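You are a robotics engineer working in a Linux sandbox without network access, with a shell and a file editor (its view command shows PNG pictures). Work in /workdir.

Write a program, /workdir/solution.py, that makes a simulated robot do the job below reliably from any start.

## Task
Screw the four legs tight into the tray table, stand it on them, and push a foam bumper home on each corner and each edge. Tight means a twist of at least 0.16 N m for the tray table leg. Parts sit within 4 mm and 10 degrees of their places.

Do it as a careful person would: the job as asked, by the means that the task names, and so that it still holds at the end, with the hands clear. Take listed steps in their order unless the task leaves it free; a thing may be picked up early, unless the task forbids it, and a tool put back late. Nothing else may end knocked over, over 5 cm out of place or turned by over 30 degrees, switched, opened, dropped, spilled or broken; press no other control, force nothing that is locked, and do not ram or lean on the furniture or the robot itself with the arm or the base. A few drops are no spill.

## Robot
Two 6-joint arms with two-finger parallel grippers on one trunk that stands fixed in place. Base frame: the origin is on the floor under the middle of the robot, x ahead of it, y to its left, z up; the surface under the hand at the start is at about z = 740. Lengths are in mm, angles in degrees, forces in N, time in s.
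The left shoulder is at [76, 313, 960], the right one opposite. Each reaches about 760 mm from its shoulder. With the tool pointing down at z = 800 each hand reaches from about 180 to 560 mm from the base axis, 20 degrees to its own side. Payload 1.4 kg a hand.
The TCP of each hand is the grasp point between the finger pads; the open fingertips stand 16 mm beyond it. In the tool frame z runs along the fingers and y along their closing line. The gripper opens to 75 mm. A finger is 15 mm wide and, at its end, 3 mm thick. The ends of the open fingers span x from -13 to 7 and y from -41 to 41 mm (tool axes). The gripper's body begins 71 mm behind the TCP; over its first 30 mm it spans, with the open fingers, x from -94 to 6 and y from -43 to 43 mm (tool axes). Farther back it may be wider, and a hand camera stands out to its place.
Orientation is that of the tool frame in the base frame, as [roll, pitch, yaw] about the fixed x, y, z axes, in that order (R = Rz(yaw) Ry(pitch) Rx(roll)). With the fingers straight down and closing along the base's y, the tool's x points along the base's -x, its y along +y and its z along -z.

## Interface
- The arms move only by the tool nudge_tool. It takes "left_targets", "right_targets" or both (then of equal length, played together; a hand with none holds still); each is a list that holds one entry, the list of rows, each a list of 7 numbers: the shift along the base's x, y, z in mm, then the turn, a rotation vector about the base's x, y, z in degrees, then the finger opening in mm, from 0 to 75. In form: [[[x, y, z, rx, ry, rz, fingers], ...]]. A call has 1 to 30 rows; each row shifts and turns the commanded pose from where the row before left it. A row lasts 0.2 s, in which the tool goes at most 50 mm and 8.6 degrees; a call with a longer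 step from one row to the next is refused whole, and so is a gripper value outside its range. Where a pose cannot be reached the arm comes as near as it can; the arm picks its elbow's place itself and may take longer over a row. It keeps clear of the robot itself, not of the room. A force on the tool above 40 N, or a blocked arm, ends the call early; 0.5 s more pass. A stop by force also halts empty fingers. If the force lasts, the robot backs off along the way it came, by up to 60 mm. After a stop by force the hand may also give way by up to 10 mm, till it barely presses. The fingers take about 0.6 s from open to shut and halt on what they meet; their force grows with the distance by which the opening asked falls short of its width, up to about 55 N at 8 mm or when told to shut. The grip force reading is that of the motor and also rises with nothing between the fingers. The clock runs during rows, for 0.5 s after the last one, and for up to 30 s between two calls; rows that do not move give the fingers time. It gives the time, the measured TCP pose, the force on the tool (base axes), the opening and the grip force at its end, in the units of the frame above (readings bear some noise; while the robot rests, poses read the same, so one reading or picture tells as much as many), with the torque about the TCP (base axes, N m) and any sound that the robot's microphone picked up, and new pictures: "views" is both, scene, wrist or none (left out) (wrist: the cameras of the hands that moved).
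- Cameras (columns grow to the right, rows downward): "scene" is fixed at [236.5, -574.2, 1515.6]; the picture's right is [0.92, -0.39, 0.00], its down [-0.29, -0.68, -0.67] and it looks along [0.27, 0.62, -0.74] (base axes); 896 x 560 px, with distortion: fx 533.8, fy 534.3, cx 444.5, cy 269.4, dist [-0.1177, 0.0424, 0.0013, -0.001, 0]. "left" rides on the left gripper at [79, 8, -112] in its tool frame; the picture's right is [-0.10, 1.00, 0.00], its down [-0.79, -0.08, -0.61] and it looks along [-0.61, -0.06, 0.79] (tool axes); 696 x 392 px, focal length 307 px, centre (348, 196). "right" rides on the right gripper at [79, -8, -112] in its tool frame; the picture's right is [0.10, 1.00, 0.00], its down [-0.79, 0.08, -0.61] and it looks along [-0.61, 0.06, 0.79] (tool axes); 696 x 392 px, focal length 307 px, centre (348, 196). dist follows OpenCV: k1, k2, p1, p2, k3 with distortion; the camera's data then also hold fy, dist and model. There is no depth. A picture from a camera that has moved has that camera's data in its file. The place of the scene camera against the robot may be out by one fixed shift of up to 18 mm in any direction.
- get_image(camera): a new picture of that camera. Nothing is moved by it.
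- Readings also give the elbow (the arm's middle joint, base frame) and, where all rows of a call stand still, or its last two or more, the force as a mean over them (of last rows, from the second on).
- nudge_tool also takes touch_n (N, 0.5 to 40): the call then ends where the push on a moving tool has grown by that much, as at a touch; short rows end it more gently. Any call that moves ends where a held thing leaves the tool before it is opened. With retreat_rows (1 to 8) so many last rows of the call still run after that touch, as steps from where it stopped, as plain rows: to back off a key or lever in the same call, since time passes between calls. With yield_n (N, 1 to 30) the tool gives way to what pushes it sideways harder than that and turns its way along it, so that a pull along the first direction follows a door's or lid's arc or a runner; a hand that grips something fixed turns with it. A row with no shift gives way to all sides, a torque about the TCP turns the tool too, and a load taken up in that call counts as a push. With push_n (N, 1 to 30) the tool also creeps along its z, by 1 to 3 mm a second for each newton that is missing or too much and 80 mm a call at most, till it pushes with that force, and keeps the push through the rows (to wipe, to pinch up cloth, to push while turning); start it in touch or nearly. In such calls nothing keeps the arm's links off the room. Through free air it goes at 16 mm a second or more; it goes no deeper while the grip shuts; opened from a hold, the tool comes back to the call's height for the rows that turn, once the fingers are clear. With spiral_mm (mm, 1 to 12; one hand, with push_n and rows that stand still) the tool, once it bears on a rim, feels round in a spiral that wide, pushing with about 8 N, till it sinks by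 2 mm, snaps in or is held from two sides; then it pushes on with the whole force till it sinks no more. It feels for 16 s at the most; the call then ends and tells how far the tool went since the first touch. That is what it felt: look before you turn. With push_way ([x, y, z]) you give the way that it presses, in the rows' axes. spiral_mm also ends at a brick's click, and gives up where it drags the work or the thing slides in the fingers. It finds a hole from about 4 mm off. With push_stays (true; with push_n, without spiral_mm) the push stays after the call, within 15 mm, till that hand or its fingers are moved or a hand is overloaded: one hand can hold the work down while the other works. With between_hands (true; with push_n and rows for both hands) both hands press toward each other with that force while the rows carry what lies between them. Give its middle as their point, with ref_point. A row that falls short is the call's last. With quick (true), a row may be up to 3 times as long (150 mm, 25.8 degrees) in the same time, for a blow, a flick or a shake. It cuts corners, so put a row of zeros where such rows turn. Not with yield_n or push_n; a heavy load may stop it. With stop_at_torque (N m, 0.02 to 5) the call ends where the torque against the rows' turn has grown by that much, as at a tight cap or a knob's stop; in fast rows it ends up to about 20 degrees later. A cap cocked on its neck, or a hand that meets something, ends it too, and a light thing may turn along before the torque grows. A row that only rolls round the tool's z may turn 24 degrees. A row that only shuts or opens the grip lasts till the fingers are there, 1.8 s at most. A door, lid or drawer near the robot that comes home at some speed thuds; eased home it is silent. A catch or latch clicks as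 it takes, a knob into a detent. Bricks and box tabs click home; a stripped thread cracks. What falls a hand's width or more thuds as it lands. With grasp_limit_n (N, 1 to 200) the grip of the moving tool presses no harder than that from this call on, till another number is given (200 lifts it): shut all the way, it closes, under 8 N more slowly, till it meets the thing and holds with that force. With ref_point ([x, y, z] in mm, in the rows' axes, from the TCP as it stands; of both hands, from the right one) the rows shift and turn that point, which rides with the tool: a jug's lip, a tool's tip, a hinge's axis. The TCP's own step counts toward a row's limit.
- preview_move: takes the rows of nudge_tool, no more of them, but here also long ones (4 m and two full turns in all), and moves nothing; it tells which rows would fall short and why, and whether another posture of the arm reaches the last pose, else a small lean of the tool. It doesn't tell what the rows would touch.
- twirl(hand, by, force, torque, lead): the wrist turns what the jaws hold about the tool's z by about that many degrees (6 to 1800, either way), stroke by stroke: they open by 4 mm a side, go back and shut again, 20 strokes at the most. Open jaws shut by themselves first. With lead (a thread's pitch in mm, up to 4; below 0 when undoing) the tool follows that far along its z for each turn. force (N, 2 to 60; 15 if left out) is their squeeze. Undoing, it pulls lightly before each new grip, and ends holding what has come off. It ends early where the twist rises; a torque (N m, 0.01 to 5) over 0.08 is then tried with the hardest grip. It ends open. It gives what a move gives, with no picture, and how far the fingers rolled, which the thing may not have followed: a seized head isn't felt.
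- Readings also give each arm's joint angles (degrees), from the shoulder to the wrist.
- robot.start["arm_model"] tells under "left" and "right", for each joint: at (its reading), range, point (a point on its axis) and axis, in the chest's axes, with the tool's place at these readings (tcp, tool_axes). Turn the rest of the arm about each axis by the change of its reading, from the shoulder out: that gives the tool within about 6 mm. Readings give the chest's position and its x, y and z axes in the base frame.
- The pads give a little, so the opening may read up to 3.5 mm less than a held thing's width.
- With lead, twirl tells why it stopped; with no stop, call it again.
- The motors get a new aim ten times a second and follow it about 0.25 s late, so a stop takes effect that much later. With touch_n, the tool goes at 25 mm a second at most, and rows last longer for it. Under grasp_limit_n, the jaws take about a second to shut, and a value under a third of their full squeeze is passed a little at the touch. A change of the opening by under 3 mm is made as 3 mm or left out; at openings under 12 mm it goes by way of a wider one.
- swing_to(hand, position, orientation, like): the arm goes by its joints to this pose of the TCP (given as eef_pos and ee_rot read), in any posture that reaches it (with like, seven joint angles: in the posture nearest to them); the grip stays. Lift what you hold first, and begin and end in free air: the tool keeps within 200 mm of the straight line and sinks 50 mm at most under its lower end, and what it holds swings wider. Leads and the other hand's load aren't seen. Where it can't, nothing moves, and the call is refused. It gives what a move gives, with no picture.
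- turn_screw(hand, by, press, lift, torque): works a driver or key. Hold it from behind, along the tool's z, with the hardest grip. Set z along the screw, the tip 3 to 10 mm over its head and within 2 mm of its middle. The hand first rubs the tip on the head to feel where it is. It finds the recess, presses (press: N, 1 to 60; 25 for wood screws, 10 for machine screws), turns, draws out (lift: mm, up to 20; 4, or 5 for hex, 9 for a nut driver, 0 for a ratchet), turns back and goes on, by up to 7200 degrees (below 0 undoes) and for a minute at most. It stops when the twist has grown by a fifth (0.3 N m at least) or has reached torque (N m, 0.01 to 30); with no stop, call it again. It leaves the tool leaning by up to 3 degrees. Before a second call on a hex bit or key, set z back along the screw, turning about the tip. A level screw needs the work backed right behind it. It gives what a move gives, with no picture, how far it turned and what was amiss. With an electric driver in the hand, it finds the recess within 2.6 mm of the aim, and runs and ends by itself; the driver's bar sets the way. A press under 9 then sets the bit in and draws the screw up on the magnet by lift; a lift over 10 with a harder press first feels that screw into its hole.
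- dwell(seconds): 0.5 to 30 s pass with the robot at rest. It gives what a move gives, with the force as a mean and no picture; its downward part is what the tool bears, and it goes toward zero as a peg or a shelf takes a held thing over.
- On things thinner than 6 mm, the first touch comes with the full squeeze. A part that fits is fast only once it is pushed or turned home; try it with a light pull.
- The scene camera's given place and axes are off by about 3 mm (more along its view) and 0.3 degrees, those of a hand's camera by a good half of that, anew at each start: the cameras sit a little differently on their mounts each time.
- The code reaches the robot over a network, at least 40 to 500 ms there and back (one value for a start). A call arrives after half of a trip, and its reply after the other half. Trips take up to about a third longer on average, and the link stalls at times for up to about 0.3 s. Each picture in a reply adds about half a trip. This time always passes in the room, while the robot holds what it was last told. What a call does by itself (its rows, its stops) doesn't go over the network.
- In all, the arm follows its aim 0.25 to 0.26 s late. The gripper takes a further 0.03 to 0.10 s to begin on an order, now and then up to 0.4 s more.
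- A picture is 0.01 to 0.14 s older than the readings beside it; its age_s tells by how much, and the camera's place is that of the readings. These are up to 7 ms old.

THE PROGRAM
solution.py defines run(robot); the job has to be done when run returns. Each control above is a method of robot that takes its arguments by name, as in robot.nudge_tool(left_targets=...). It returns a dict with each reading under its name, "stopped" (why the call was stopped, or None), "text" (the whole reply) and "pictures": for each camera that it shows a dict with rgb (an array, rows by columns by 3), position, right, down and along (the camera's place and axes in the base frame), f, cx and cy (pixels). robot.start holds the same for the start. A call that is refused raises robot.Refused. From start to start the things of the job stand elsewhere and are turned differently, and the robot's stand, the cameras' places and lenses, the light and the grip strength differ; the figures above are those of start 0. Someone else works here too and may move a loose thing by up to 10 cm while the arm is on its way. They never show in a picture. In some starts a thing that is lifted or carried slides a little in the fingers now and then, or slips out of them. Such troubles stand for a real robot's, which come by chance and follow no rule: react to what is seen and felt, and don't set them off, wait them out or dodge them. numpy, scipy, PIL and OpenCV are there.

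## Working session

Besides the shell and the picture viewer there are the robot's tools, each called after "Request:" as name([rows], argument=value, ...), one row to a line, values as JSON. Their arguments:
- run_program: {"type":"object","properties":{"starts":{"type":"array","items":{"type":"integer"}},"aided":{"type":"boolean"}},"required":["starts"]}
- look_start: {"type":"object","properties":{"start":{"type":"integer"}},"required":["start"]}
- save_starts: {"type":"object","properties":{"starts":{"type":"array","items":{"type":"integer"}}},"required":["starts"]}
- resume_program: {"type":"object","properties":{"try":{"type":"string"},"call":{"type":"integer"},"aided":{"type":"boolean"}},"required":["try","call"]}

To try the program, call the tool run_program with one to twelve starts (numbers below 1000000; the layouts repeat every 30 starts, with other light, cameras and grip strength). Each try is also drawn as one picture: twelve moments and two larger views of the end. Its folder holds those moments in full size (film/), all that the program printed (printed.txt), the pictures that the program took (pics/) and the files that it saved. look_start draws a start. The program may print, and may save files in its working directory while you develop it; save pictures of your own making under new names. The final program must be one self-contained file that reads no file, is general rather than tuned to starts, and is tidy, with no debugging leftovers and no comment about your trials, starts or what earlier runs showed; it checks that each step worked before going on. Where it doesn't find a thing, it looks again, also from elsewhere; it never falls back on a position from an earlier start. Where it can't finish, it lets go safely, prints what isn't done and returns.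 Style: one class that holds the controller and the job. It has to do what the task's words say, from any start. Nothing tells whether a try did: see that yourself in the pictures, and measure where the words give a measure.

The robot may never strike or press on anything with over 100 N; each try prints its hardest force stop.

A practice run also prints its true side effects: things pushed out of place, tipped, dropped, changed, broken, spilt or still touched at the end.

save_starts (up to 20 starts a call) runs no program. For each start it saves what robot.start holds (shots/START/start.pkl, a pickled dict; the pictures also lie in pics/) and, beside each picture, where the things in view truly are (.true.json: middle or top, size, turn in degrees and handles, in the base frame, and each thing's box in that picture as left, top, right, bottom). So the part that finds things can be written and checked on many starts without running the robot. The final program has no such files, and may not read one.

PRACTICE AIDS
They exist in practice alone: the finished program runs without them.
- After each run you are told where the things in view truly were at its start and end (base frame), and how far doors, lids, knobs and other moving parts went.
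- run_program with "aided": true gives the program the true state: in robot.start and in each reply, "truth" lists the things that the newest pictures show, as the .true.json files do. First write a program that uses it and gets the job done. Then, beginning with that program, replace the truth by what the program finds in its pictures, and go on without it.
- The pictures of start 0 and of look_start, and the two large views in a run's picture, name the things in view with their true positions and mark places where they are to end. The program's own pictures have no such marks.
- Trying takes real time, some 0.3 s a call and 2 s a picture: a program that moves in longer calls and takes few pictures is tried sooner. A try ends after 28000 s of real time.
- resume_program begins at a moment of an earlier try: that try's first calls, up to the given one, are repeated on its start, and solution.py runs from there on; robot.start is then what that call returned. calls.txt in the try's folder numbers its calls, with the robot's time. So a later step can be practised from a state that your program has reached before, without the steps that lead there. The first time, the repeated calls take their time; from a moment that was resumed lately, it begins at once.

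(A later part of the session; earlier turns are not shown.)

View /workdir/pics/a.png

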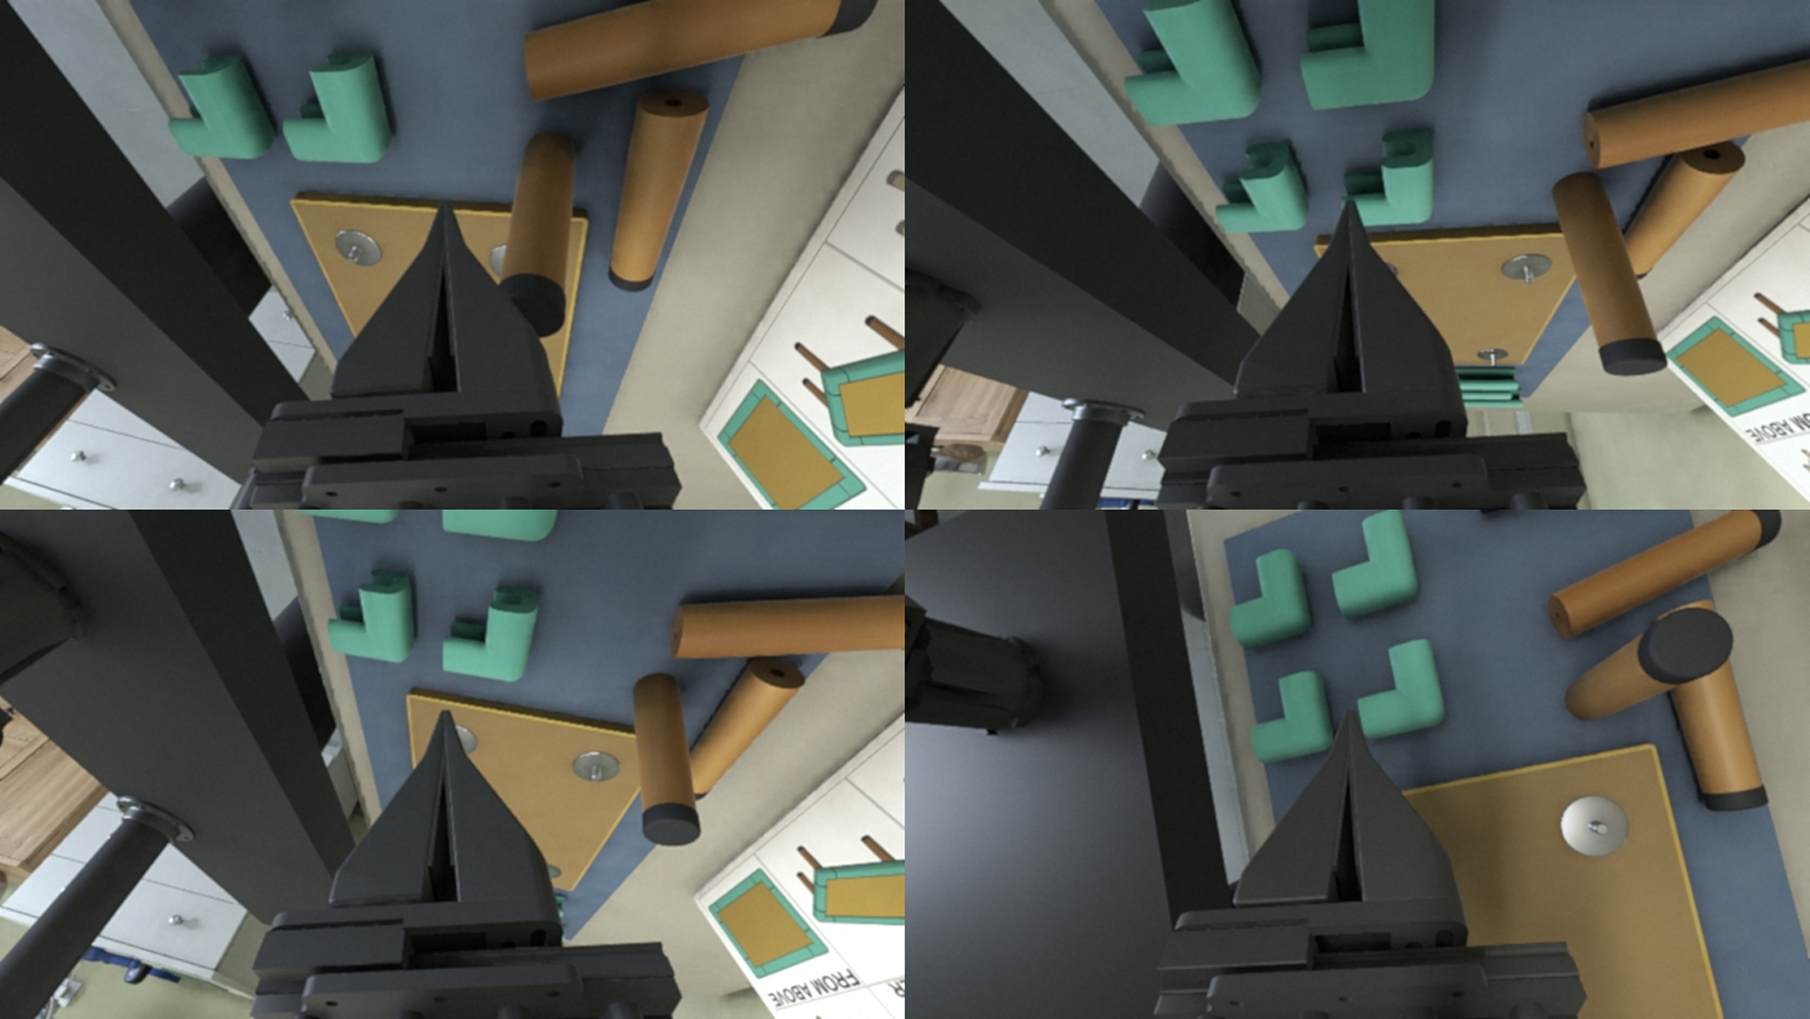

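```bash
cd /workdir; ls; ls dev runs; wc -l dev/*.py; cat dev/guard.py; cat dev/plib.py
```

```text
dev
k0.py
maps.py
pics
runs
shots
solution.py
start0
summ.py
dev:
c0.py
c1.py
cal16.pkl
cal22.pkl
calb16.pkl
calb22.pkl
f0.py
f1.py
f2.py
f3.py
f4.py
g0.py
g1.py
guard.py
mock.py
mont.py
p1.py
p2.py
plib.py
v0.py
v1.py

runs:
002_start1
004_start0
005_start16
005_start22
006_start16
006_start22
   14 dev/c0.py
   16 dev/c1.py
   14 dev/f0.py
   38 dev/f1.py
   48 dev/f2.py
   42 dev/f3.py
   15 dev/f4.py
   10 dev/g0.py
   33 dev/g1.py
    6 dev/guard.py
   31 dev/mock.py
   11 dev/mont.py
   32 dev/p1.py
   34 dev/p2.py
   83 dev/plib.py
  150 dev/v0.py
    9 dev/v1.py
  586 total
import signal as _signal
def _watchdog(seconds):
    def _stop(*a): raise SystemExit('watchdog')
    try:
        _signal.signal(_signal.SIGVTALRM,_stop);_signal.setitimer(_signal.ITIMER_VIRTUAL,seconds,5)
    except Exception as e: print('no watchdog',e)
import numpy as np, pickle, time
from scipy.spatial.transform import Rotation as Rot
np.set_printoptions(precision=1,suppress=True,linewidth=170)
def Rx(a): return Rot.from_euler('x',a,degrees=True).as_matrix()
def Ry(a): return Rot.from_euler('y',a,degrees=True).as_matrix()
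def Rz(a): return Rot.from_euler('z',a,degrees=True).as_matrix()
def rpy(R): return Rot.from_matrix(R).as_euler('xyz',degrees=True)
def mat(e): return Rot.from_euler('xyz',e,degrees=True).as_matrix()
def rv(R): return Rot.from_matrix(R).as_rotvec(degrees=True)
def canon(h,j):
    s=-1 if h=='left' else 1
    return np.array([s*j[0],j[1],j[3],j[4],s*(j[5]-90),s*j[6]],float)
def uncanon(h,q):
    s=-1 if h=='left' else 1
    return [s*q[0],q[1],0.,q[2],q[3],s*q[4]+90,s*q[5]]
def fk(h,q):
    R=Rz(q[0]);p=np.array([60,300 if h=='left' else -300,960.])+R@[20,0,0]
    R=R@Ry(q[1]);p=p+R@[0,0,264]
    R=R@Ry(q[2]);p=p+R@[-60,0,245]
    R=R@Ry(q[3]);p=p+R@[0,0,74]
    R=R@Rx(q[4])@Rz(q[5])
    return p+R@[44,0,166.3],R
def ik(h,p,R):
    W=np.array(p)-R@[44,0,166.3]-[60,300 if h=='left' else -300,960.]
    q1=np.degrees(np.arctan2(W[1],W[0]));M=Rz(-q1)@R
    ph,q5,q6=Rot.from_matrix(M).as_euler('YXZ',degrees=True)
    ph=ph%360
    r=np.hypot(W[0],W[1])-20-74*np.sin(np.radians(ph));z=W[2]-74*np.cos(np.radians(ph))
    L=np.hypot(60,245);c=(r*r+z*z-264**2-L*L)/(2*264*L)
    if abs(c)>1: return None
    e=np.arccos(c);q2=np.degrees(np.arctan2(r,z)-np.arctan2(L*np.sin(e),264+L*c));q3=np.degrees(e+np.arctan2(60,245))
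    return np.array([q1,q2,q3,ph-q2-q3,q5,q6])
def down(yaw=0,tilt=0,side=0): return Rz(yaw)@Ry(180-tilt)@Rx(side)
class P:
    def __init__(s,robot):
        s.r=robot;s.last=robot.start;s.log=[];s.g={h:robot.start[h+'_grip_width'] for h in('left','right')};s.keep('start',robot.start)
    def keep(s,tag,d):
        if 'left_eef_pos' in d: s.last=d
        e={k:v for k,v in d.items() if k!='pictures'};e['tag']=tag
        e['pictures']=d.get('pictures',{})
        s.log.append(e)
        return d
    def save(s): pickle.dump(s.log,open('log.pkl','wb'))
    def pose(s,h): return np.array(s.last[h+'_eef_pos']),mat(s.last[h+'_ee_rot'])
    def show(s,tag,h):
        d=s.last;print(tag,'t',d['time'],h,d[h+'_eef_pos'],d[h+'_ee_rot'],'F',d[h+'_ft_force'],d[h+'_ft_torque'],'g',d[h+'_grip_width'],d[h+'_finger_force'],'q',canon(h,d[h+'_joint angles']),d['stopped'])
    def nudge(s,h,rows,tag='n',**k):
        d=s.keep(tag,s.r.nudge_tool(**{h+'_targets':[[list(map(float,r)) for r in rows]]},**k));s.show(tag,h);return d
    def go(s,h,p,R,g=None,step=30,tag='go',**k):
        p0,R0=s.pose(h);dp=np.array(p)-p0;w=rv(R@R0.T)
        if g is not None: s.g[h]=g
        n=int(min(30,max(1,np.ceil(np.linalg.norm(dp)/step),np.ceil(np.linalg.norm(w)/8))))
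        return s.nudge(h,[[*(dp/n),*(w/n),s.g[h]]]*n,tag,**k)
    def swing(s,h,p,R,tag='swing'):
        q=ik(h,p,R)
        try:
            kw=dict(like=[float(x) for x in uncanon(h,q)]) if q is not None else {}
            d=s.keep(tag,s.r.swing_to(hand=h,position=list(map(float,p)),orientation=list(map(float,rpy(R))),**kw));s.show(tag,h);return d
        except s.r.Refused as e: print('refused',tag,q,e)
    def pic(s,c,tag='pic'):
        return s.keep(tag,s.r.get_image(camera=c))
LO=np.array([-145,-86,16,-87,-86,-116.]);HI=np.array([145,116,173,87,86,116.])
def okq(q,m=0): return q is not None and (q>LO+m).all() and (q<HI-m).all()
class Q(P):
    def __init__(s,robot):
        super().__init__(robot);s.qc={h:s.q(h) for h in('left','right')}
    def q(s,h): return canon(h,s.last[h+'_joint angles'])
    def sync(s,h,q=None):
        q=s.q(h) if q is None else q;s.swing(h,*fk(h,q));s.qc[h]=q;s.log[-1]['qc']={k:v.copy() for k,v in s.qc.items()}
    def rows(s,h,qs):
        rows=[];p0,R0=fk(h,s.qc[h])
        for q in qs:
            p,R=fk(h,q);rows.append([*(p-p0),*rv(R@R0.T),s.g[h]]);p0,R0=p,R
        s.qc[h]=np.array(qs[-1]);return rows
    def goq(s,h,q,g=None,step=35,n=None,hold=0,**k):
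        if g is not None: s.g[h]=g
        q0=s.qc[h]
        for n in ([n] if n else range(1,31)):
            qs=[q0+(q-q0)*(i+1)/n for i in range(n)];rows=np.array(s.rows(h,qs));s.qc[h]=q0
            if np.linalg.norm(rows[:,:3],axis=1).max()<step and np.linalg.norm(rows[:,3:6],axis=1).max()<8: break
        d=s.keep('goq',s.r.nudge_tool(**{h+'_targets':[[list(map(float,r)) for r in s.rows(h,qs+[q]*hold)]]},**k));s.log[-1]['qc']={k:v.copy() for k,v in s.qc.items()};s.log[-1]['hand']=h
        if d['stopped']: print('STOP',d['stopped'])
        return d
```

```bash
cd /workdir; cat dev/v0.py; cat dev/g1.py; cat dev/mock.py
```

```text
import numpy as np,cv2,pickle,json
from scipy.spatial.transform import Rotation as Rot
from scipy import ndimage
import sys; sys.path.insert(0,'/workdir/dev')
from plib import *
def T(R=np.eye(3),p=(0,0,0)):
    M=np.eye(4);M[:3,:3]=R;M[:3,3]=p;return M
def ap(M,P): return P@M[:3,:3].T+M[:3,3]
def rot(v): return Rot.from_rotvec(v,degrees=True).as_matrix()
def box(x,y,z): return np.array([[a,b,c] for a in x for b in y for c in z],float)
def disc(r,z,n=32,c=(0,0)):
    t=np.arange(n)*2*np.pi/n;return np.array([[c[0]+r*np.cos(a),c[1]+r*np.sin(a),b] for a in t for b in z])
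class Pic:
    def __init__(s,p,wb=None):
        s.rgb=p['rgb'].astype(np.float32);s.p=p
        R=np.array([p['right'],p['down'],p['along']]).T;u,_,v=np.linalg.svd(R)
        s.C=T(u@v,p['position']);s.h,s.w=s.rgb.shape[:2]
        im=cv2.GaussianBlur(s.rgb,(0,0),1.0)+4
        s.a=np.log(im[...,0]/im[...,1]);s.b=np.log(im[...,2]/im[...,1]);s.g=im[...,1]
        if wb is None:
            ok=s.g>30
            H=np.histogram2d(s.a[ok],s.b[ok],bins=(100,100),range=((-.5,.5),(-.5,.5)))[0]
            H=ndimage.gaussian_filter(H,1.2)
            pk=np.argwhere((H==ndimage.maximum_filter(H,5))&(H>H.max()*.04))*.01-.495
            pk=pk[pk[:,0]>-.3]
            wb=pk[np.argmax(pk[:,1]-pk[:,0])]
        s.wb=wb;a=s.a-wb[0];b=s.b-wb[1]
        s.cls=np.zeros((s.h,s.w),np.uint8)
        s.cls[(b-a>-.1)&(a<.05)&(a>-.12)]=1
        s.cls[(a<-.15)&(b<-.08)]=2
        w=(a-b>.62)&(a>.18)
        s.cls[w]=3
        s.cls[w&(a>.36)&(a>.15-.33*b)]=4
    def proj(s,P,C=None):
        C=s.C if C is None else C
        X=(P-C[:3,3])@C[:3,:3];z=np.maximum(X[:,2],5)
        x,y=X[:,0]/z,X[:,1]/z;p=s.p
        if 'dist' in p:
            k1,k2,p1,p2,k3=p['dist'];r=x*x+y*y;g=1+k1*r+k2*r*r
            x,y=x*g+2*p1*x*y+p2*(r+2*x*x),y*g+p1*(r+2*y*y)+2*p2*x*y
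        return np.c_[p['f']*x+p['cx']-.5,p.get('fy',p['f'])*y+p['cy']-.5]
def contour(pic,parts,M,step=4):
    hulls=[];out=[]
    for V in parts:
        W=ap(M,V);uv=pic.proj(W)
        i=cv2.convexHull(uv.astype(np.float32),returnPoints=False).ravel();hulls.append(uv[i].astype(np.float32))
        z=((W-pic.C[:3,3])@pic.C[:3,2])
        e=uv[np.roll(i,-1)]-uv[i];L=np.linalg.norm(e,axis=1);cum=np.r_[0,np.cumsum(L)]
        t=np.arange(step/2,cum[-1],step);k=np.searchsorted(cum,t)-1;f=(t-cum[k])/L[k]
        a,b=i[k],np.roll(i,-1)[k]
        f=f/z[b]/(f/z[b]+(1-f)/z[a])
        P=V[a]+f[:,None]*(V[b]-V[a]);n=np.c_[e[k,1],-e[k,0]]/L[k,None]
        ok=(z[a]>5)&(z[b]>5)
        out.append((P[ok],n[ok]))
    Ps=[];Ns=[]
    for j,(P,n) in enumerate(out):
        uv=pic.proj(ap(M,P))+n*.7;ok=(uv[:,0]>3)&(uv[:,0]<pic.w-4)&(uv[:,1]>3)&(uv[:,1]<pic.h-4)
        for k,hh in enumerate(hulls):
            if k!=j:
                e=np.roll(hh,-1,0)-hh
                ok&=~(((uv[:,None]-hh)*np.c_[e[:,1],-e[:,0]]).sum(2)<0).all(1)
        Ps.append(P[ok]);Ns.append(n[ok])
    return np.vstack(Ps),np.vstack(Ns)
def samp(im,uv): return cv2.remap(im,uv[...,0].astype(np.float32),uv[...,1].astype(np.float32),cv2.INTER_LINEAR,borderMode=cv2.BORDER_REPLICATE)
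def edges(pic,uv,n,mask,K,block):
    t=np.arange(-K-4,K+4.1,1.0);pts=uv[:,None]+n[:,None]*t[None,:,None]
    m=samp(mask,pts);bl=samp(block,pts)
    sc=sum(m[:,4-j:len(t)-4-j]-m[:,4+j:len(t)-4+j] for j in(1,2,3))/3
    tt=t[4:-4];k=np.argmax(sc-.3*np.abs(tt)/K,1);r=np.arange(len(uv));ok=(sc[r,k]>.6)&(bl[r,k+6]<.1)&(bl[r,k+2]<.1)
    d=tt[k]
    for it in range(2):
        t2=np.arange(-3,3.1,.5);c=samp(pic.rgb,uv[:,None]+n[:,None]*(d[:,None]+t2)[...,None])
        c=np.stack([c[...,0]-c[...,1],c[...,2]-c[...,1],c[...,1]*.35],-1)
        ci,co=c[:,:2].mean(1),c[:,-2:].mean(1);e=ci-co
        u=np.clip(((c-co[:,None])*e[:,None]).sum(2)/((e*e).sum(1)[:,None]+1e-6),0,1)
        d=d+(u[:,2:-2].sum(1)*.5-2.25)
    return uv+n*d[:,None],ok
def prof(n=5):
    t=np.linspace(0,np.pi/2,n)
    top=[(-11+10-10*np.cos(a),6.5+10*np.sin(a)) for a in t]+[(15+4*np.cos(a),12.5+4*np.sin(a)) for a in t]+[(15+4*np.cos(a),10-4*np.sin(a)) for a in t]
    top=np.array(top);back=np.array([[-11,6.5],[0,6.5],[0,-6.5],[-11,-6.5]])
    return [top,top*[1,-1],back]
def edgeb(L): return [np.array([[x,y,z] for x in(-L/2,L/2) for y,z in p]) for p in prof()]
def cornerb(): 
    A=[np.array([[x,y,z] for y,z in p for x in(y,49)]) for p in prof()];return A+[a[:,[1,0,2]] for a in A]
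def gripmask(pic):
    a=pic.a-pic.wb[0];b=pic.b-pic.wb[1]
    m=np.zeros((pic.h,pic.w),np.uint8)
    pts=np.array([[262,140],[275,150],[270,280],[420,280],[420,155],[436,155],[575,300],[540,392],[130,392],[92,305],[150,235]])
    if pic.hand=='left': pts[:,0]=696-pts[:,0]
    cv2.fillPoly(m,[pts],1);return cv2.dilate(m,np.ones((15,15),np.uint8)).astype(np.float32)
def draw(pic,objs,sc=2):
    im=cv2.resize(np.clip(pic.rgb[...,::-1]*1.2,0,255).astype(np.uint8),None,fx=sc,fy=sc,interpolation=cv2.INTER_CUBIC)
    for o in objs:
        P,n=contour(pic,o['parts'],o['M'])
        for u in pic.proj(ap(o['M'],P)): cv2.circle(im,(int((u[0]+.5)*sc),int((u[1]+.5)*sc)),0,(0,0,255),-1)
    return im
def world(things,PX=120,PY=70):
    objs=[]
    for t in things:
        c=np.array(t['centre']);n=t['name']
        if 'board' in n: objs.append(dict(parts=[box((-420,420),(-175,175),(-6,0))],M=T(Rz(t['yaw']),[c[0],c[1],746]),cls=1,name=n))
        if 'top' in n:
            M=T(Rz(t['yaw']),[c[0],c[1],752])
            objs.append(dict(parts=[np.vstack([box((-165,165),(-115,115),(-4.5,4.5)),box((-163.5,163.5),(-113.5,113.5),(-6,6))])],M=M,cls=3,name=n))
            for i in(-1,1):
                for j in(-1,1): objs.append(dict(parts=[disc(20,(6,8),c=(i*PX,j*PY))],M=M,cls=-3,name='plate'))
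        if 'edge' in n: objs.append(dict(parts=edgeb(t['size'][0]),M=T(Rz(t['yaw']),c+[0,-4,.5]),cls=2,name=n))
        if 'corner' in n: objs.append(dict(parts=cornerb(),M=T(Rz(t['yaw']+45),c+[10.5,-10.5,.5]),cls=2,name=n))
    return objs
def fit(pic,objs,block):
    masks={k:(pic.cls==k).astype(np.float32) for k in(1,2,3)};masks[-3]=1-masks[3]
    lab=np.zeros((pic.h,pic.w),np.uint8)
    for o in sorted(objs,key=lambda o:o['M'][2,3]):
        for V in o['parts']: cv2.fillConvexPoly(lab,cv2.convexHull(np.clip(pic.proj(ap(o['M'],V)),-9000,9000).astype(np.int32)),max(o['cls'],0))
    sc=0
    for k in(2,3):
        sc=sc+cv2.matchTemplate(cv2.copyMakeBorder((lab==k).astype(np.float32),45,45,45,45,cv2.BORDER_REPLICATE),(masks[k]-.5)*(1-block),cv2.TM_CCORR)
    y,x=np.unravel_index(np.argmax(sc),sc.shape);f=pic.p['f']
    pic.C=pic.C@T(rot(np.degrees([-(y-45)/f,(x-45)/f,0])*.85))
    for K in(24,16,10,6,4,3,2):
        ms=[]
        for o in objs:
            P,n=contour(pic,o['parts'],o['M'])
            if not len(P): continue
            W=ap(o['M'],P);q,ok=edges(pic,pic.proj(W),n,masks[o['cls']],K,block);ms.append((W[ok],n[ok],q[ok]));o['m']=(P[ok],n[ok],q[ok])
        W,n,q=[np.vstack(x) for x in zip(*ms)]
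        for it in range(3):
            r=((pic.proj(W)-q)*n).sum(1);J=np.stack([((pic.proj(W,pic.C@T(rot(e[3:]),e[:3]))-q)*n).sum(1)-r for e in np.eye(6)*.01],1)/.01
            w=1/(1+(r/(K/4))**2);x=-np.linalg.solve(J.T@(J*w[:,None])+np.eye(6)*(1 if K>8 else .01),J.T@(w*r));pic.C=pic.C@T(rot(x[3:]),x[:3])
    return len(r),np.median(np.abs(r))
def things_of(s):
    th={}
    for c in('scene','left','right'):
        for t in json.load(open(f'/workdir/shots/{s}/pics/000_{c}.true.json'))['things']: th[t['name'],tuple(t['centre'])]=t
    return list(th.values())
def err(pic,C0,d,h):
    H=T(mat(d[h+'_ee_rot']),d[h+'_eef_pos']);H2=pic.C@np.linalg.inv(C0)@H
    return H2[:3,3]-H[:3,3],rv(H2[:3,:3]@H[:3,:3].T),rv(H[:3,:3].T@H2[:3,:3])
if __name__=='__main__':
    log=pickle.load(open('runs/004_start0/log.pkl','rb'));objs=world(things_of(0));ims=[]
    for e in log:
        if 'time' in e: d=e
        for h,p in e['pictures'].items():
            if h=='scene': continue
            pic=Pic(p);pic.hand=h;C0=pic.C.copy()
            try: res=fit(pic,objs,gripmask(pic))
            except Exception as ex: print('fail',ex);continue
            print(h,res[0],round(res[1],2),canon(h,d[h+'_joint angles']),*err(pic,C0,d,h));ims.append(draw(pic,objs))
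    cv2.imwrite('pics/a.png',np.vstack([ims[5],ims[-6]]))
from v0 import *
import v0
POLY=[np.array([[[347,154],[352,154],[352,180],[350,300],[472,305],[480,320],[492,348],[480,392],[275,392],[258,320],[272,266],[334,187]],
[[263,147],[270,149],[270,176],[252,293],[335,299],[341,310],[340,338],[330,392],[160,388],[102,310],[143,251],[237,179]]],float),
np.array([[[347,154],[348,180],[348,340],[400,381],[435,298],[427,273],[365,189],[352,154]],[[427,161],[422,180],[423,340],[496,383],[566,305],[548,280],[458,198],[432,161]]],float),
np.array([[[182,329],[484,344],[499,392],[165,392],[167,367]]]*2,float)]
def gripmask(pic,g):
    m=np.zeros((pic.h,pic.w),np.uint8)
    for p in POLY:
        pts=p[0]+(p[1]-p[0])*g/75
        if pic.hand=='left': pts[:,0]=695-pts[:,0]
        cv2.fillPoly(m,[pts.round().astype(np.int32)],1)
    return cv2.dilate(m,np.ones((13,13),np.uint8)).astype(np.float32)
if __name__=='__main__':
  for s in (16,22):
    log=pickle.load(open(f'runs/006_start{s}/log.pkl','rb'));objs=world(things_of(s));out=[];wb={}
    if s==16:
        e=log[0];C=Pic(e['pictures']['right']).C;H=T(mat(e['right_ee_rot']),e['right_eef_pos']);X=np.linalg.inv(H)@C
        for a,b,sg in [((429,161),(351,155),1),((266,147),(349,155),-1),((458,198),(365,189),1),((566,305),(435,298),1),((548,280),(427,273),1),((102,310),(258,320),-1),((143,251),(272,266),-1),((335,299),(472,306),-1),((499,301),(364,298),1)]:
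            d=[X[:3,:3]@[(u-347.5)/306.7,(v-195.5)/306.7,1] for u,v in(a,b)]
            t=np.linalg.lstsq(np.c_[d[0],-d[1]],[0,sg*37.5,0],rcond=None)[0];print(a,X[:3,3]+t[0]*d[0])
    hist=[]
    for i,e in enumerate(log):
        for h,p in e['pictures'].items():
            if h=='scene': continue
            pic=Pic(p,wb.get(h));wb[h]=pic.wb;pic.hand=h;C0=pic.C.copy()
            try: res=fit(pic,objs,gripmask(pic,e[h+'_grip_width']))
            except Exception as ex: continue
            H=T(mat(e[h+'_ee_rot']),e[h+'_eef_pos'])
            ms=[(ap(o['M'],o['m'][0]),o['m'][1],o['m'][2],o['name']) for o in objs if 'm' in o]
            for o in objs: o.pop('m',None)
            out.append(dict(i=i,h=h,q=canon(h,e[h+'_joint angles']),H=H,X=np.linalg.inv(H)@C0,C=pic.C,res=res,ms=ms,qc=e.get('qc',{}).get(h)))
    pickle.dump(out,open(f'dev/cal{s}.pkl','wb'));print(len(out),[ (o['res'][0],round(o['res'][1],1)) for o in out[:20]])
import sys,pickle,json,numpy as np,time,os,signal
sys.path.insert(0,'/workdir/dev')
from plib import fk,ik,canon,uncanon,mat,rpy,Rot
class Mock:
    class Refused(Exception): pass
    def __init__(s,n):
        s.start=pickle.load(open(f'/workdir/shots/{n}/start.pkl','rb'));th={}
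        for c in('scene','left','right'):
            for t in json.load(open(f'/workdir/shots/{n}/pics/000_{c}.true.json'))['things']: th[t['name'],tuple(t['centre'])]=t
        s.start['truth']=list(th.values());s.d=dict(s.start);s.n=0
        s.P={h:(np.array(s.d[h+'_eef_pos']),mat(s.d[h+'_ee_rot'])) for h in('left','right')}
    def rep(s,pics=False):
        s.n+=1;d=dict(s.d);d['time']=s.n
        for h,(p,R) in s.P.items():
            q=ik(h,p,R);d[h+'_eef_pos']=list(p);d[h+'_ee_rot']=list(rpy(R));d[h+'_mean force']=[0,0,0]
            if q is not None: d[h+'_joint angles']=uncanon(h,q)
        if not pics: d['pictures']={}
        return d
    def nudge_tool(s,views=None,**k):
        for h in('left','right'):
            for r in k.get(h+'_targets',[[]])[0]:
                assert np.linalg.norm(r[:3])<=50 and np.linalg.norm(r[3:6])<=8.6 and 0<=r[6]<=75,r
                p,R=s.P[h];s.P[h]=(p+r[:3],Rot.from_rotvec(r[3:6],degrees=True).as_matrix()@R);s.d[h+'_grip_width']=r[6]
            assert len(k.get(h+'_targets',[[]])[0])<=30
        return s.rep(views)
    def swing_to(s,hand,position,orientation,like=None): s.P[hand]=(np.array(position),mat(orientation));return s.rep()
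    def get_image(s,camera): return dict(stopped=None,text='',truth=s.start['truth'],pictures={camera:s.start['pictures'][camera]})
    def __getattr__(s,n): return lambda **k:s.rep()
if __name__=='__main__':
    os.makedirs('/tmp/mock',exist_ok=True);os.chdir('/tmp/mock');g={'__name__':'sol'};exec(open('/workdir/solution.py').read(),g)
    for n in sys.argv[1:]: m=Mock(int(n));t=time.time();g['run'](m);print('MOCK DONE calls',m.n,'cpu',time.time()-t)
```

```bash
cd /workdir; cat dev/f2.py; cat dev/p2.py; cat shots/0/pics/*scene*.true.json | head -c 5000
```

```text
from v0 import *
np.set_printoptions(precision=2)
def proj(W,C):
    X=(W-C[:3,3])@C[:3,:3];return 306.7*X[:,:2]/X[:,2:]+[347.5,195.5]
def chain(h,q):
    o=[];a=[]
    p=np.array([60,300 if h=='left' else -300,960.]);o.append(p);a.append([0,0,1]);R=Rz(q[0]);p=p+R@[20,0,0]
    for k,v in((1,[0,0,264]),(2,[-60,0,245]),(3,[0,0,74])):
        o.append(p);a.append(R[:,1]);R=R@Ry(q[k]);p=p+R@v
    o.append(p);a.append(R[:,0]);R=R@Rx(q[4]);o.append(p);a.append(R[:,2]);R=R@Rz(q[5])
    return np.array(o),np.array(a,float),p+R@[44,0,166.3],R
def grav(h,q,cx=8):
    o,a,p,R=chain(h,q);ms=[(1.5,(o[1]+o[2])/2,1),(1.0,(o[2]+o[3])/2,2),(.45,(o[3]+o[4])/2,3),(.4,o[4]+R[:,2]*15,4),(.75,o[4]+R@[cx,0,65],5)]
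    return np.array([sum(a[j]@np.cross(c-o[j],[0,0,-9.81e-3*m]) for m,c,k in ms if k>=j) for j in range(6)])
sets={}
for s in(16,22):
  D=pickle.load(open(f'dev/calb{s}.pkl','rb'))
  for h in('left','right'):
    L=[o for o in D if o['h']==h and o['res'][0]>300 and o['res'][1]<.7 and o['qc'] is not None][:43]
    for o in L:
        W,n,q=[np.vstack([m[k] for m in o['ms']]) for k in range(3)]
        Xi=np.linalg.inv(o['X']);E=o['C']@Xi
        r=((proj(W,o['C'])-q)*n).sum(1);J=np.stack([((proj(W,T(rot(e[3:])@E[:3,:3],E[:3,3]+e[:3])@o['X'])-q)*n).sum(1)-r for e in np.eye(6)*.01],1)/.01
        cov=np.linalg.inv(J.T@J)*25+np.diag([.3,.3,.3,.05,.05,.05])**2;o['S']=np.linalg.cholesky(np.linalg.inv(cov)).T
        o['sg']=np.clip((o['qc']-o['q'])/[.3,.9,.7,.7,.7,.9],-1,1);o['E']=E
        o['g']=grav(h,o['q'])
    sets[s,h]=L
def feats(h,o,x=None):
    oo,a,p,R=chain(h,o['q']);J=np.vstack([np.cross(a,p-oo).T*np.pi/180,a.T]);g=o['g']
    B=np.eye(6);B[:3,3:]=np.cross(np.eye(3),p-oo[0]).T*np.pi/180
    Tl=np.kron(np.eye(2),R)
    return dict(off=J,baset=B[:,:3],baser=B[:,3:],toolt=Tl[:,:3],toolr=Tl[:,3:],grav=(J*g)[:,1:5],back=J*o['sg'],gsign=(J*np.tanh(g/.08))[:,3:],scale=J*(o['q']-[0,30,90,50,0,0])/57,lag=J*(o['qc']-o['q']))
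def run(keys,show=False):
    tot=[]
    for (s,h),L in sets.items():
        F=[feats(h,o) for o in L];A=np.array([np.hstack([f[k] for k in keys]) for f in F]);S=np.array([o['S'] for o in L])
        y=np.array([np.r_[o['E'][:3,3]-o['H'][:3,3],rv(o['E'][:3,:3]@o['H'][:3,:3].T)] for o in L]);w=np.ones(len(L))
        for it in range(8):
            AA=((S@A)*w[:,None,None]).reshape(-1,A.shape[2]);yy=((S@y[...,None])[...,0]*w[:,None]).ravel()
            x=np.linalg.solve(AA.T@AA+np.eye(A.shape[2])*.003,AA.T@yy);r=y-A@x;c=np.linalg.norm((S@r[...,None])[...,0],axis=1);w=1/np.sqrt(1+(c/4)**2)
        tot.append(np.r_[np.median(c),np.median(np.abs(r),0)*1.48])
        if show:
            i=0;print(s,h,tot[-1],np.sort(c)[-6:])
            for k in keys: n=F[0][k].shape[1];print('     ',k,x[i:i+n]);i+=n
    print(keys,np.mean(tot,0))
b=['off','baset']
for k in ([],['grav'],['grav','back'],['grav','lag'],['grav','back','gsign'],['grav','back','baser'],['grav','back','toolt','toolr'],['grav','back','scale'],['grav','back','gsign','baser','toolt','toolr','scale']): run(b+k)
run(b+['grav','back','gsign','toolt','toolr','baser'],True)
def run(robot):
    _watchdog(200);s=Q(robot);rng=np.random.default_rng(1)
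    tr=[t for t in robot.start['truth'] if 'board' in t['name']][0]['centre']
    for h in('left','right'):
        sg=1 if h=='left' else -1
        s.sync(h,ik(h,(230,sg*430,980),down(0,0)))
    for h in('left','right'):
        sg=1 if h=='left' else -1
        k=0
        for _ in range(4000):
            if k>=36: break
            p=np.array([rng.uniform(250,520),sg*rng.uniform(-60,450),rng.uniform(870,1020)])
            R=Rot.from_rotvec(np.r_[rng.normal(0,25,2),0],degrees=True).as_matrix()@down(rng.uniform(-130,130));q=ik(h,p,R)
            if not okq(q,3): continue
            c=p+R@[79,0,-112];a=R@[-.45,0,.89];hit=c+a*(746-c[2])/a[2]
            if a[2]>-.6 or abs(hit[0]-tr[0])>120 or abs(hit[1]-tr[1])>280 or c[0]<170: continue
            if min(fk(h,s.qc[h]+(q-s.qc[h])*t)[0][2] for t in np.linspace(0,1,12))<850 or max(fk(h,s.qc[h]+(q-s.qc[h])*t)[0][0] for t in np.linspace(0,1,12))>540 or min(fk(h,s.qc[h]+(q-s.qc[h])*t)[0][0] for t in np.linspace(0,1,12))<215: continue
            s.goq(h,q,g=0,views='wrist');k+=1
            if k%5==0:
                s.goq(h,q+rng.choice([-3,3],6),n=3);s.goq(h,q,n=3,views='wrist')
        q=ik(h,(330,sg*250,900),down(0,0));s.goq(h,q)
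        for j in range(6):
            for dlt in [.4]*6+[-.4]*12+[.4]*6:
                qq=s.qc[h].copy();qq[j]+=dlt;s.goq(h,qq,n=1)
            if h=='right': break
        for g in (75,50,25,0): s.goq(h,ik(h,(400,sg*250,1050),down(0,40)),g=g,hold=3,views='wrist')
        s.goq(h,ik(h,(230,sg*430,980),down(0,0)))
    t=[t for t in robot.start['truth'] if 'top' in t['name']][0]['centre']
    h='left';p=np.array([t[0]-60,t[1],800.]);s.goq(h,ik(h,p+[0,0,100],down(-30,0)))
    for z in list(range(790,700,-6))+list(range(700,800,12)):
        p[2]=z;d=s.goq(h,ik(h,p,down(-30,0)),hold=2,step=20);print(z,s.qc[h]-s.q(h));s.show('press',h)
        if d['stopped']: print(d['text']);break
    s.nudge(h,[[0,0,20,0,0,0,0]]*4)
    s.save()
{"time_s": 0.0, "things": [{"name": "tray table top", "centre": [460.0, 60.0, 760.0], "size": [330.0, 230.0, 28.0], "yaw": -90.0, "tilt": 0, "foot_top_z": [746.0, 774.0], "box": [350, 208, 518, 370]}, {"name": "tray table leg", "centre": [553.0, 462.0, 761.0], "size": [32.0, 32.0, 130.0], "yaw": -27.0, "tilt": 91, "foot_top_z": [741.0, 781.0], "box": [385, 130, 410, 171]}, {"name": "tray table leg", "centre": [754.0, 419.0, 756.0], "size": [32.0, 32.0, 130.0], "yaw": -5.0, "tilt": 91, "foot_top_z": [734.0, 777.0], "box": [466, 122, 496, 161]}, {"name": "tray table leg", "centre": [553.0, 269.0, 762.0], "size": [32.0, 32.0, 130.0], "yaw": -94.0, "tilt": 91, "foot_top_z": [744.0, 779.0], "box": [398, 187, 459, 206]}, {"name": "tray table leg", "centre": [571.0, 352.0, 762.0], "size": [32.0, 32.0, 130.0], "yaw": -36.0, "tilt": 91, "foot_top_z": [739.0, 784.0], "box": [408, 150, 435, 190]}, {"name": "corner bumper", "centre": [421.0, 294.0, 762.0], "size": [85.0, 33.0, 60.0], "yaw": 45.0, "tilt": 90, "foot_top_z": [746.0, 779.0], "box": [359, 188, 380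, 211]}, {"name": "corner bumper", "centre": [421.0, 394.0, 762.0], "size": [85.0, 33.0, 60.0], "yaw": 45.0, "tilt": 90, "foot_top_z": [746.0, 779.0], "box": [357, 173, 366, 188]}, {"name": "corner bumper", "centre": [331.0, 294.0, 762.0], "size": [85.0, 33.0, 60.0], "yaw": 45.0, "tilt": 90, "foot_top_z": [746.0, 779.0]}, {"name": "corner bumper", "centre": [331.0, 394.0, 762.0], "size": [85.0, 33.0, 60.0], "yaw": 45.0, "tilt": 90, "foot_top_z": [746.0, 779.0], "box": [297, 184, 313, 203]}, {"name": "long edge bumper", "centre": [460.0, -161.0, 762.0], "size": [226.0, 33.0, 30.0], "yaw": 0.0, "tilt": 92, "foot_top_z": [745.0, 779.0], "box": [405, 335, 539, 403]}, {"name": "short edge bumper", "centre": [380.0, -286.0, 762.0], "size": [126.0, 33.0, 30.0], "yaw": 0.0, "tilt": 92, "foot_top_z": [745.0, 779.0], "box": [416, 427, 503, 483]}, {"name": "long edge bumper", "centre": [460.0, -223.0, 762.0], "size": [226.0, 33.0, 30.0], "yaw": 0.0, "tilt": 92, "foot_top_z": [745.0, 779.0], "box": [419, 364, 558, 438]}, {"name": "short edge bumper", "centre": [540.0, -286.0, 762.0], "size": [126.0, 33.0, 30.0], "yaw": 0.0, "tilt": 92, "foot_top_z": [745.0, 779.0], "box": [513, 389, 596, 442]}, {"name": "work board", "centre": [460.0, 60.0, 743.0], "size": [840.0, 350.0, 6.0], "yaw": -90.0, "tilt": 0, "foot_top_z": [740.0, 746.0], "box": [289, 144, 631, 532]}]}
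```

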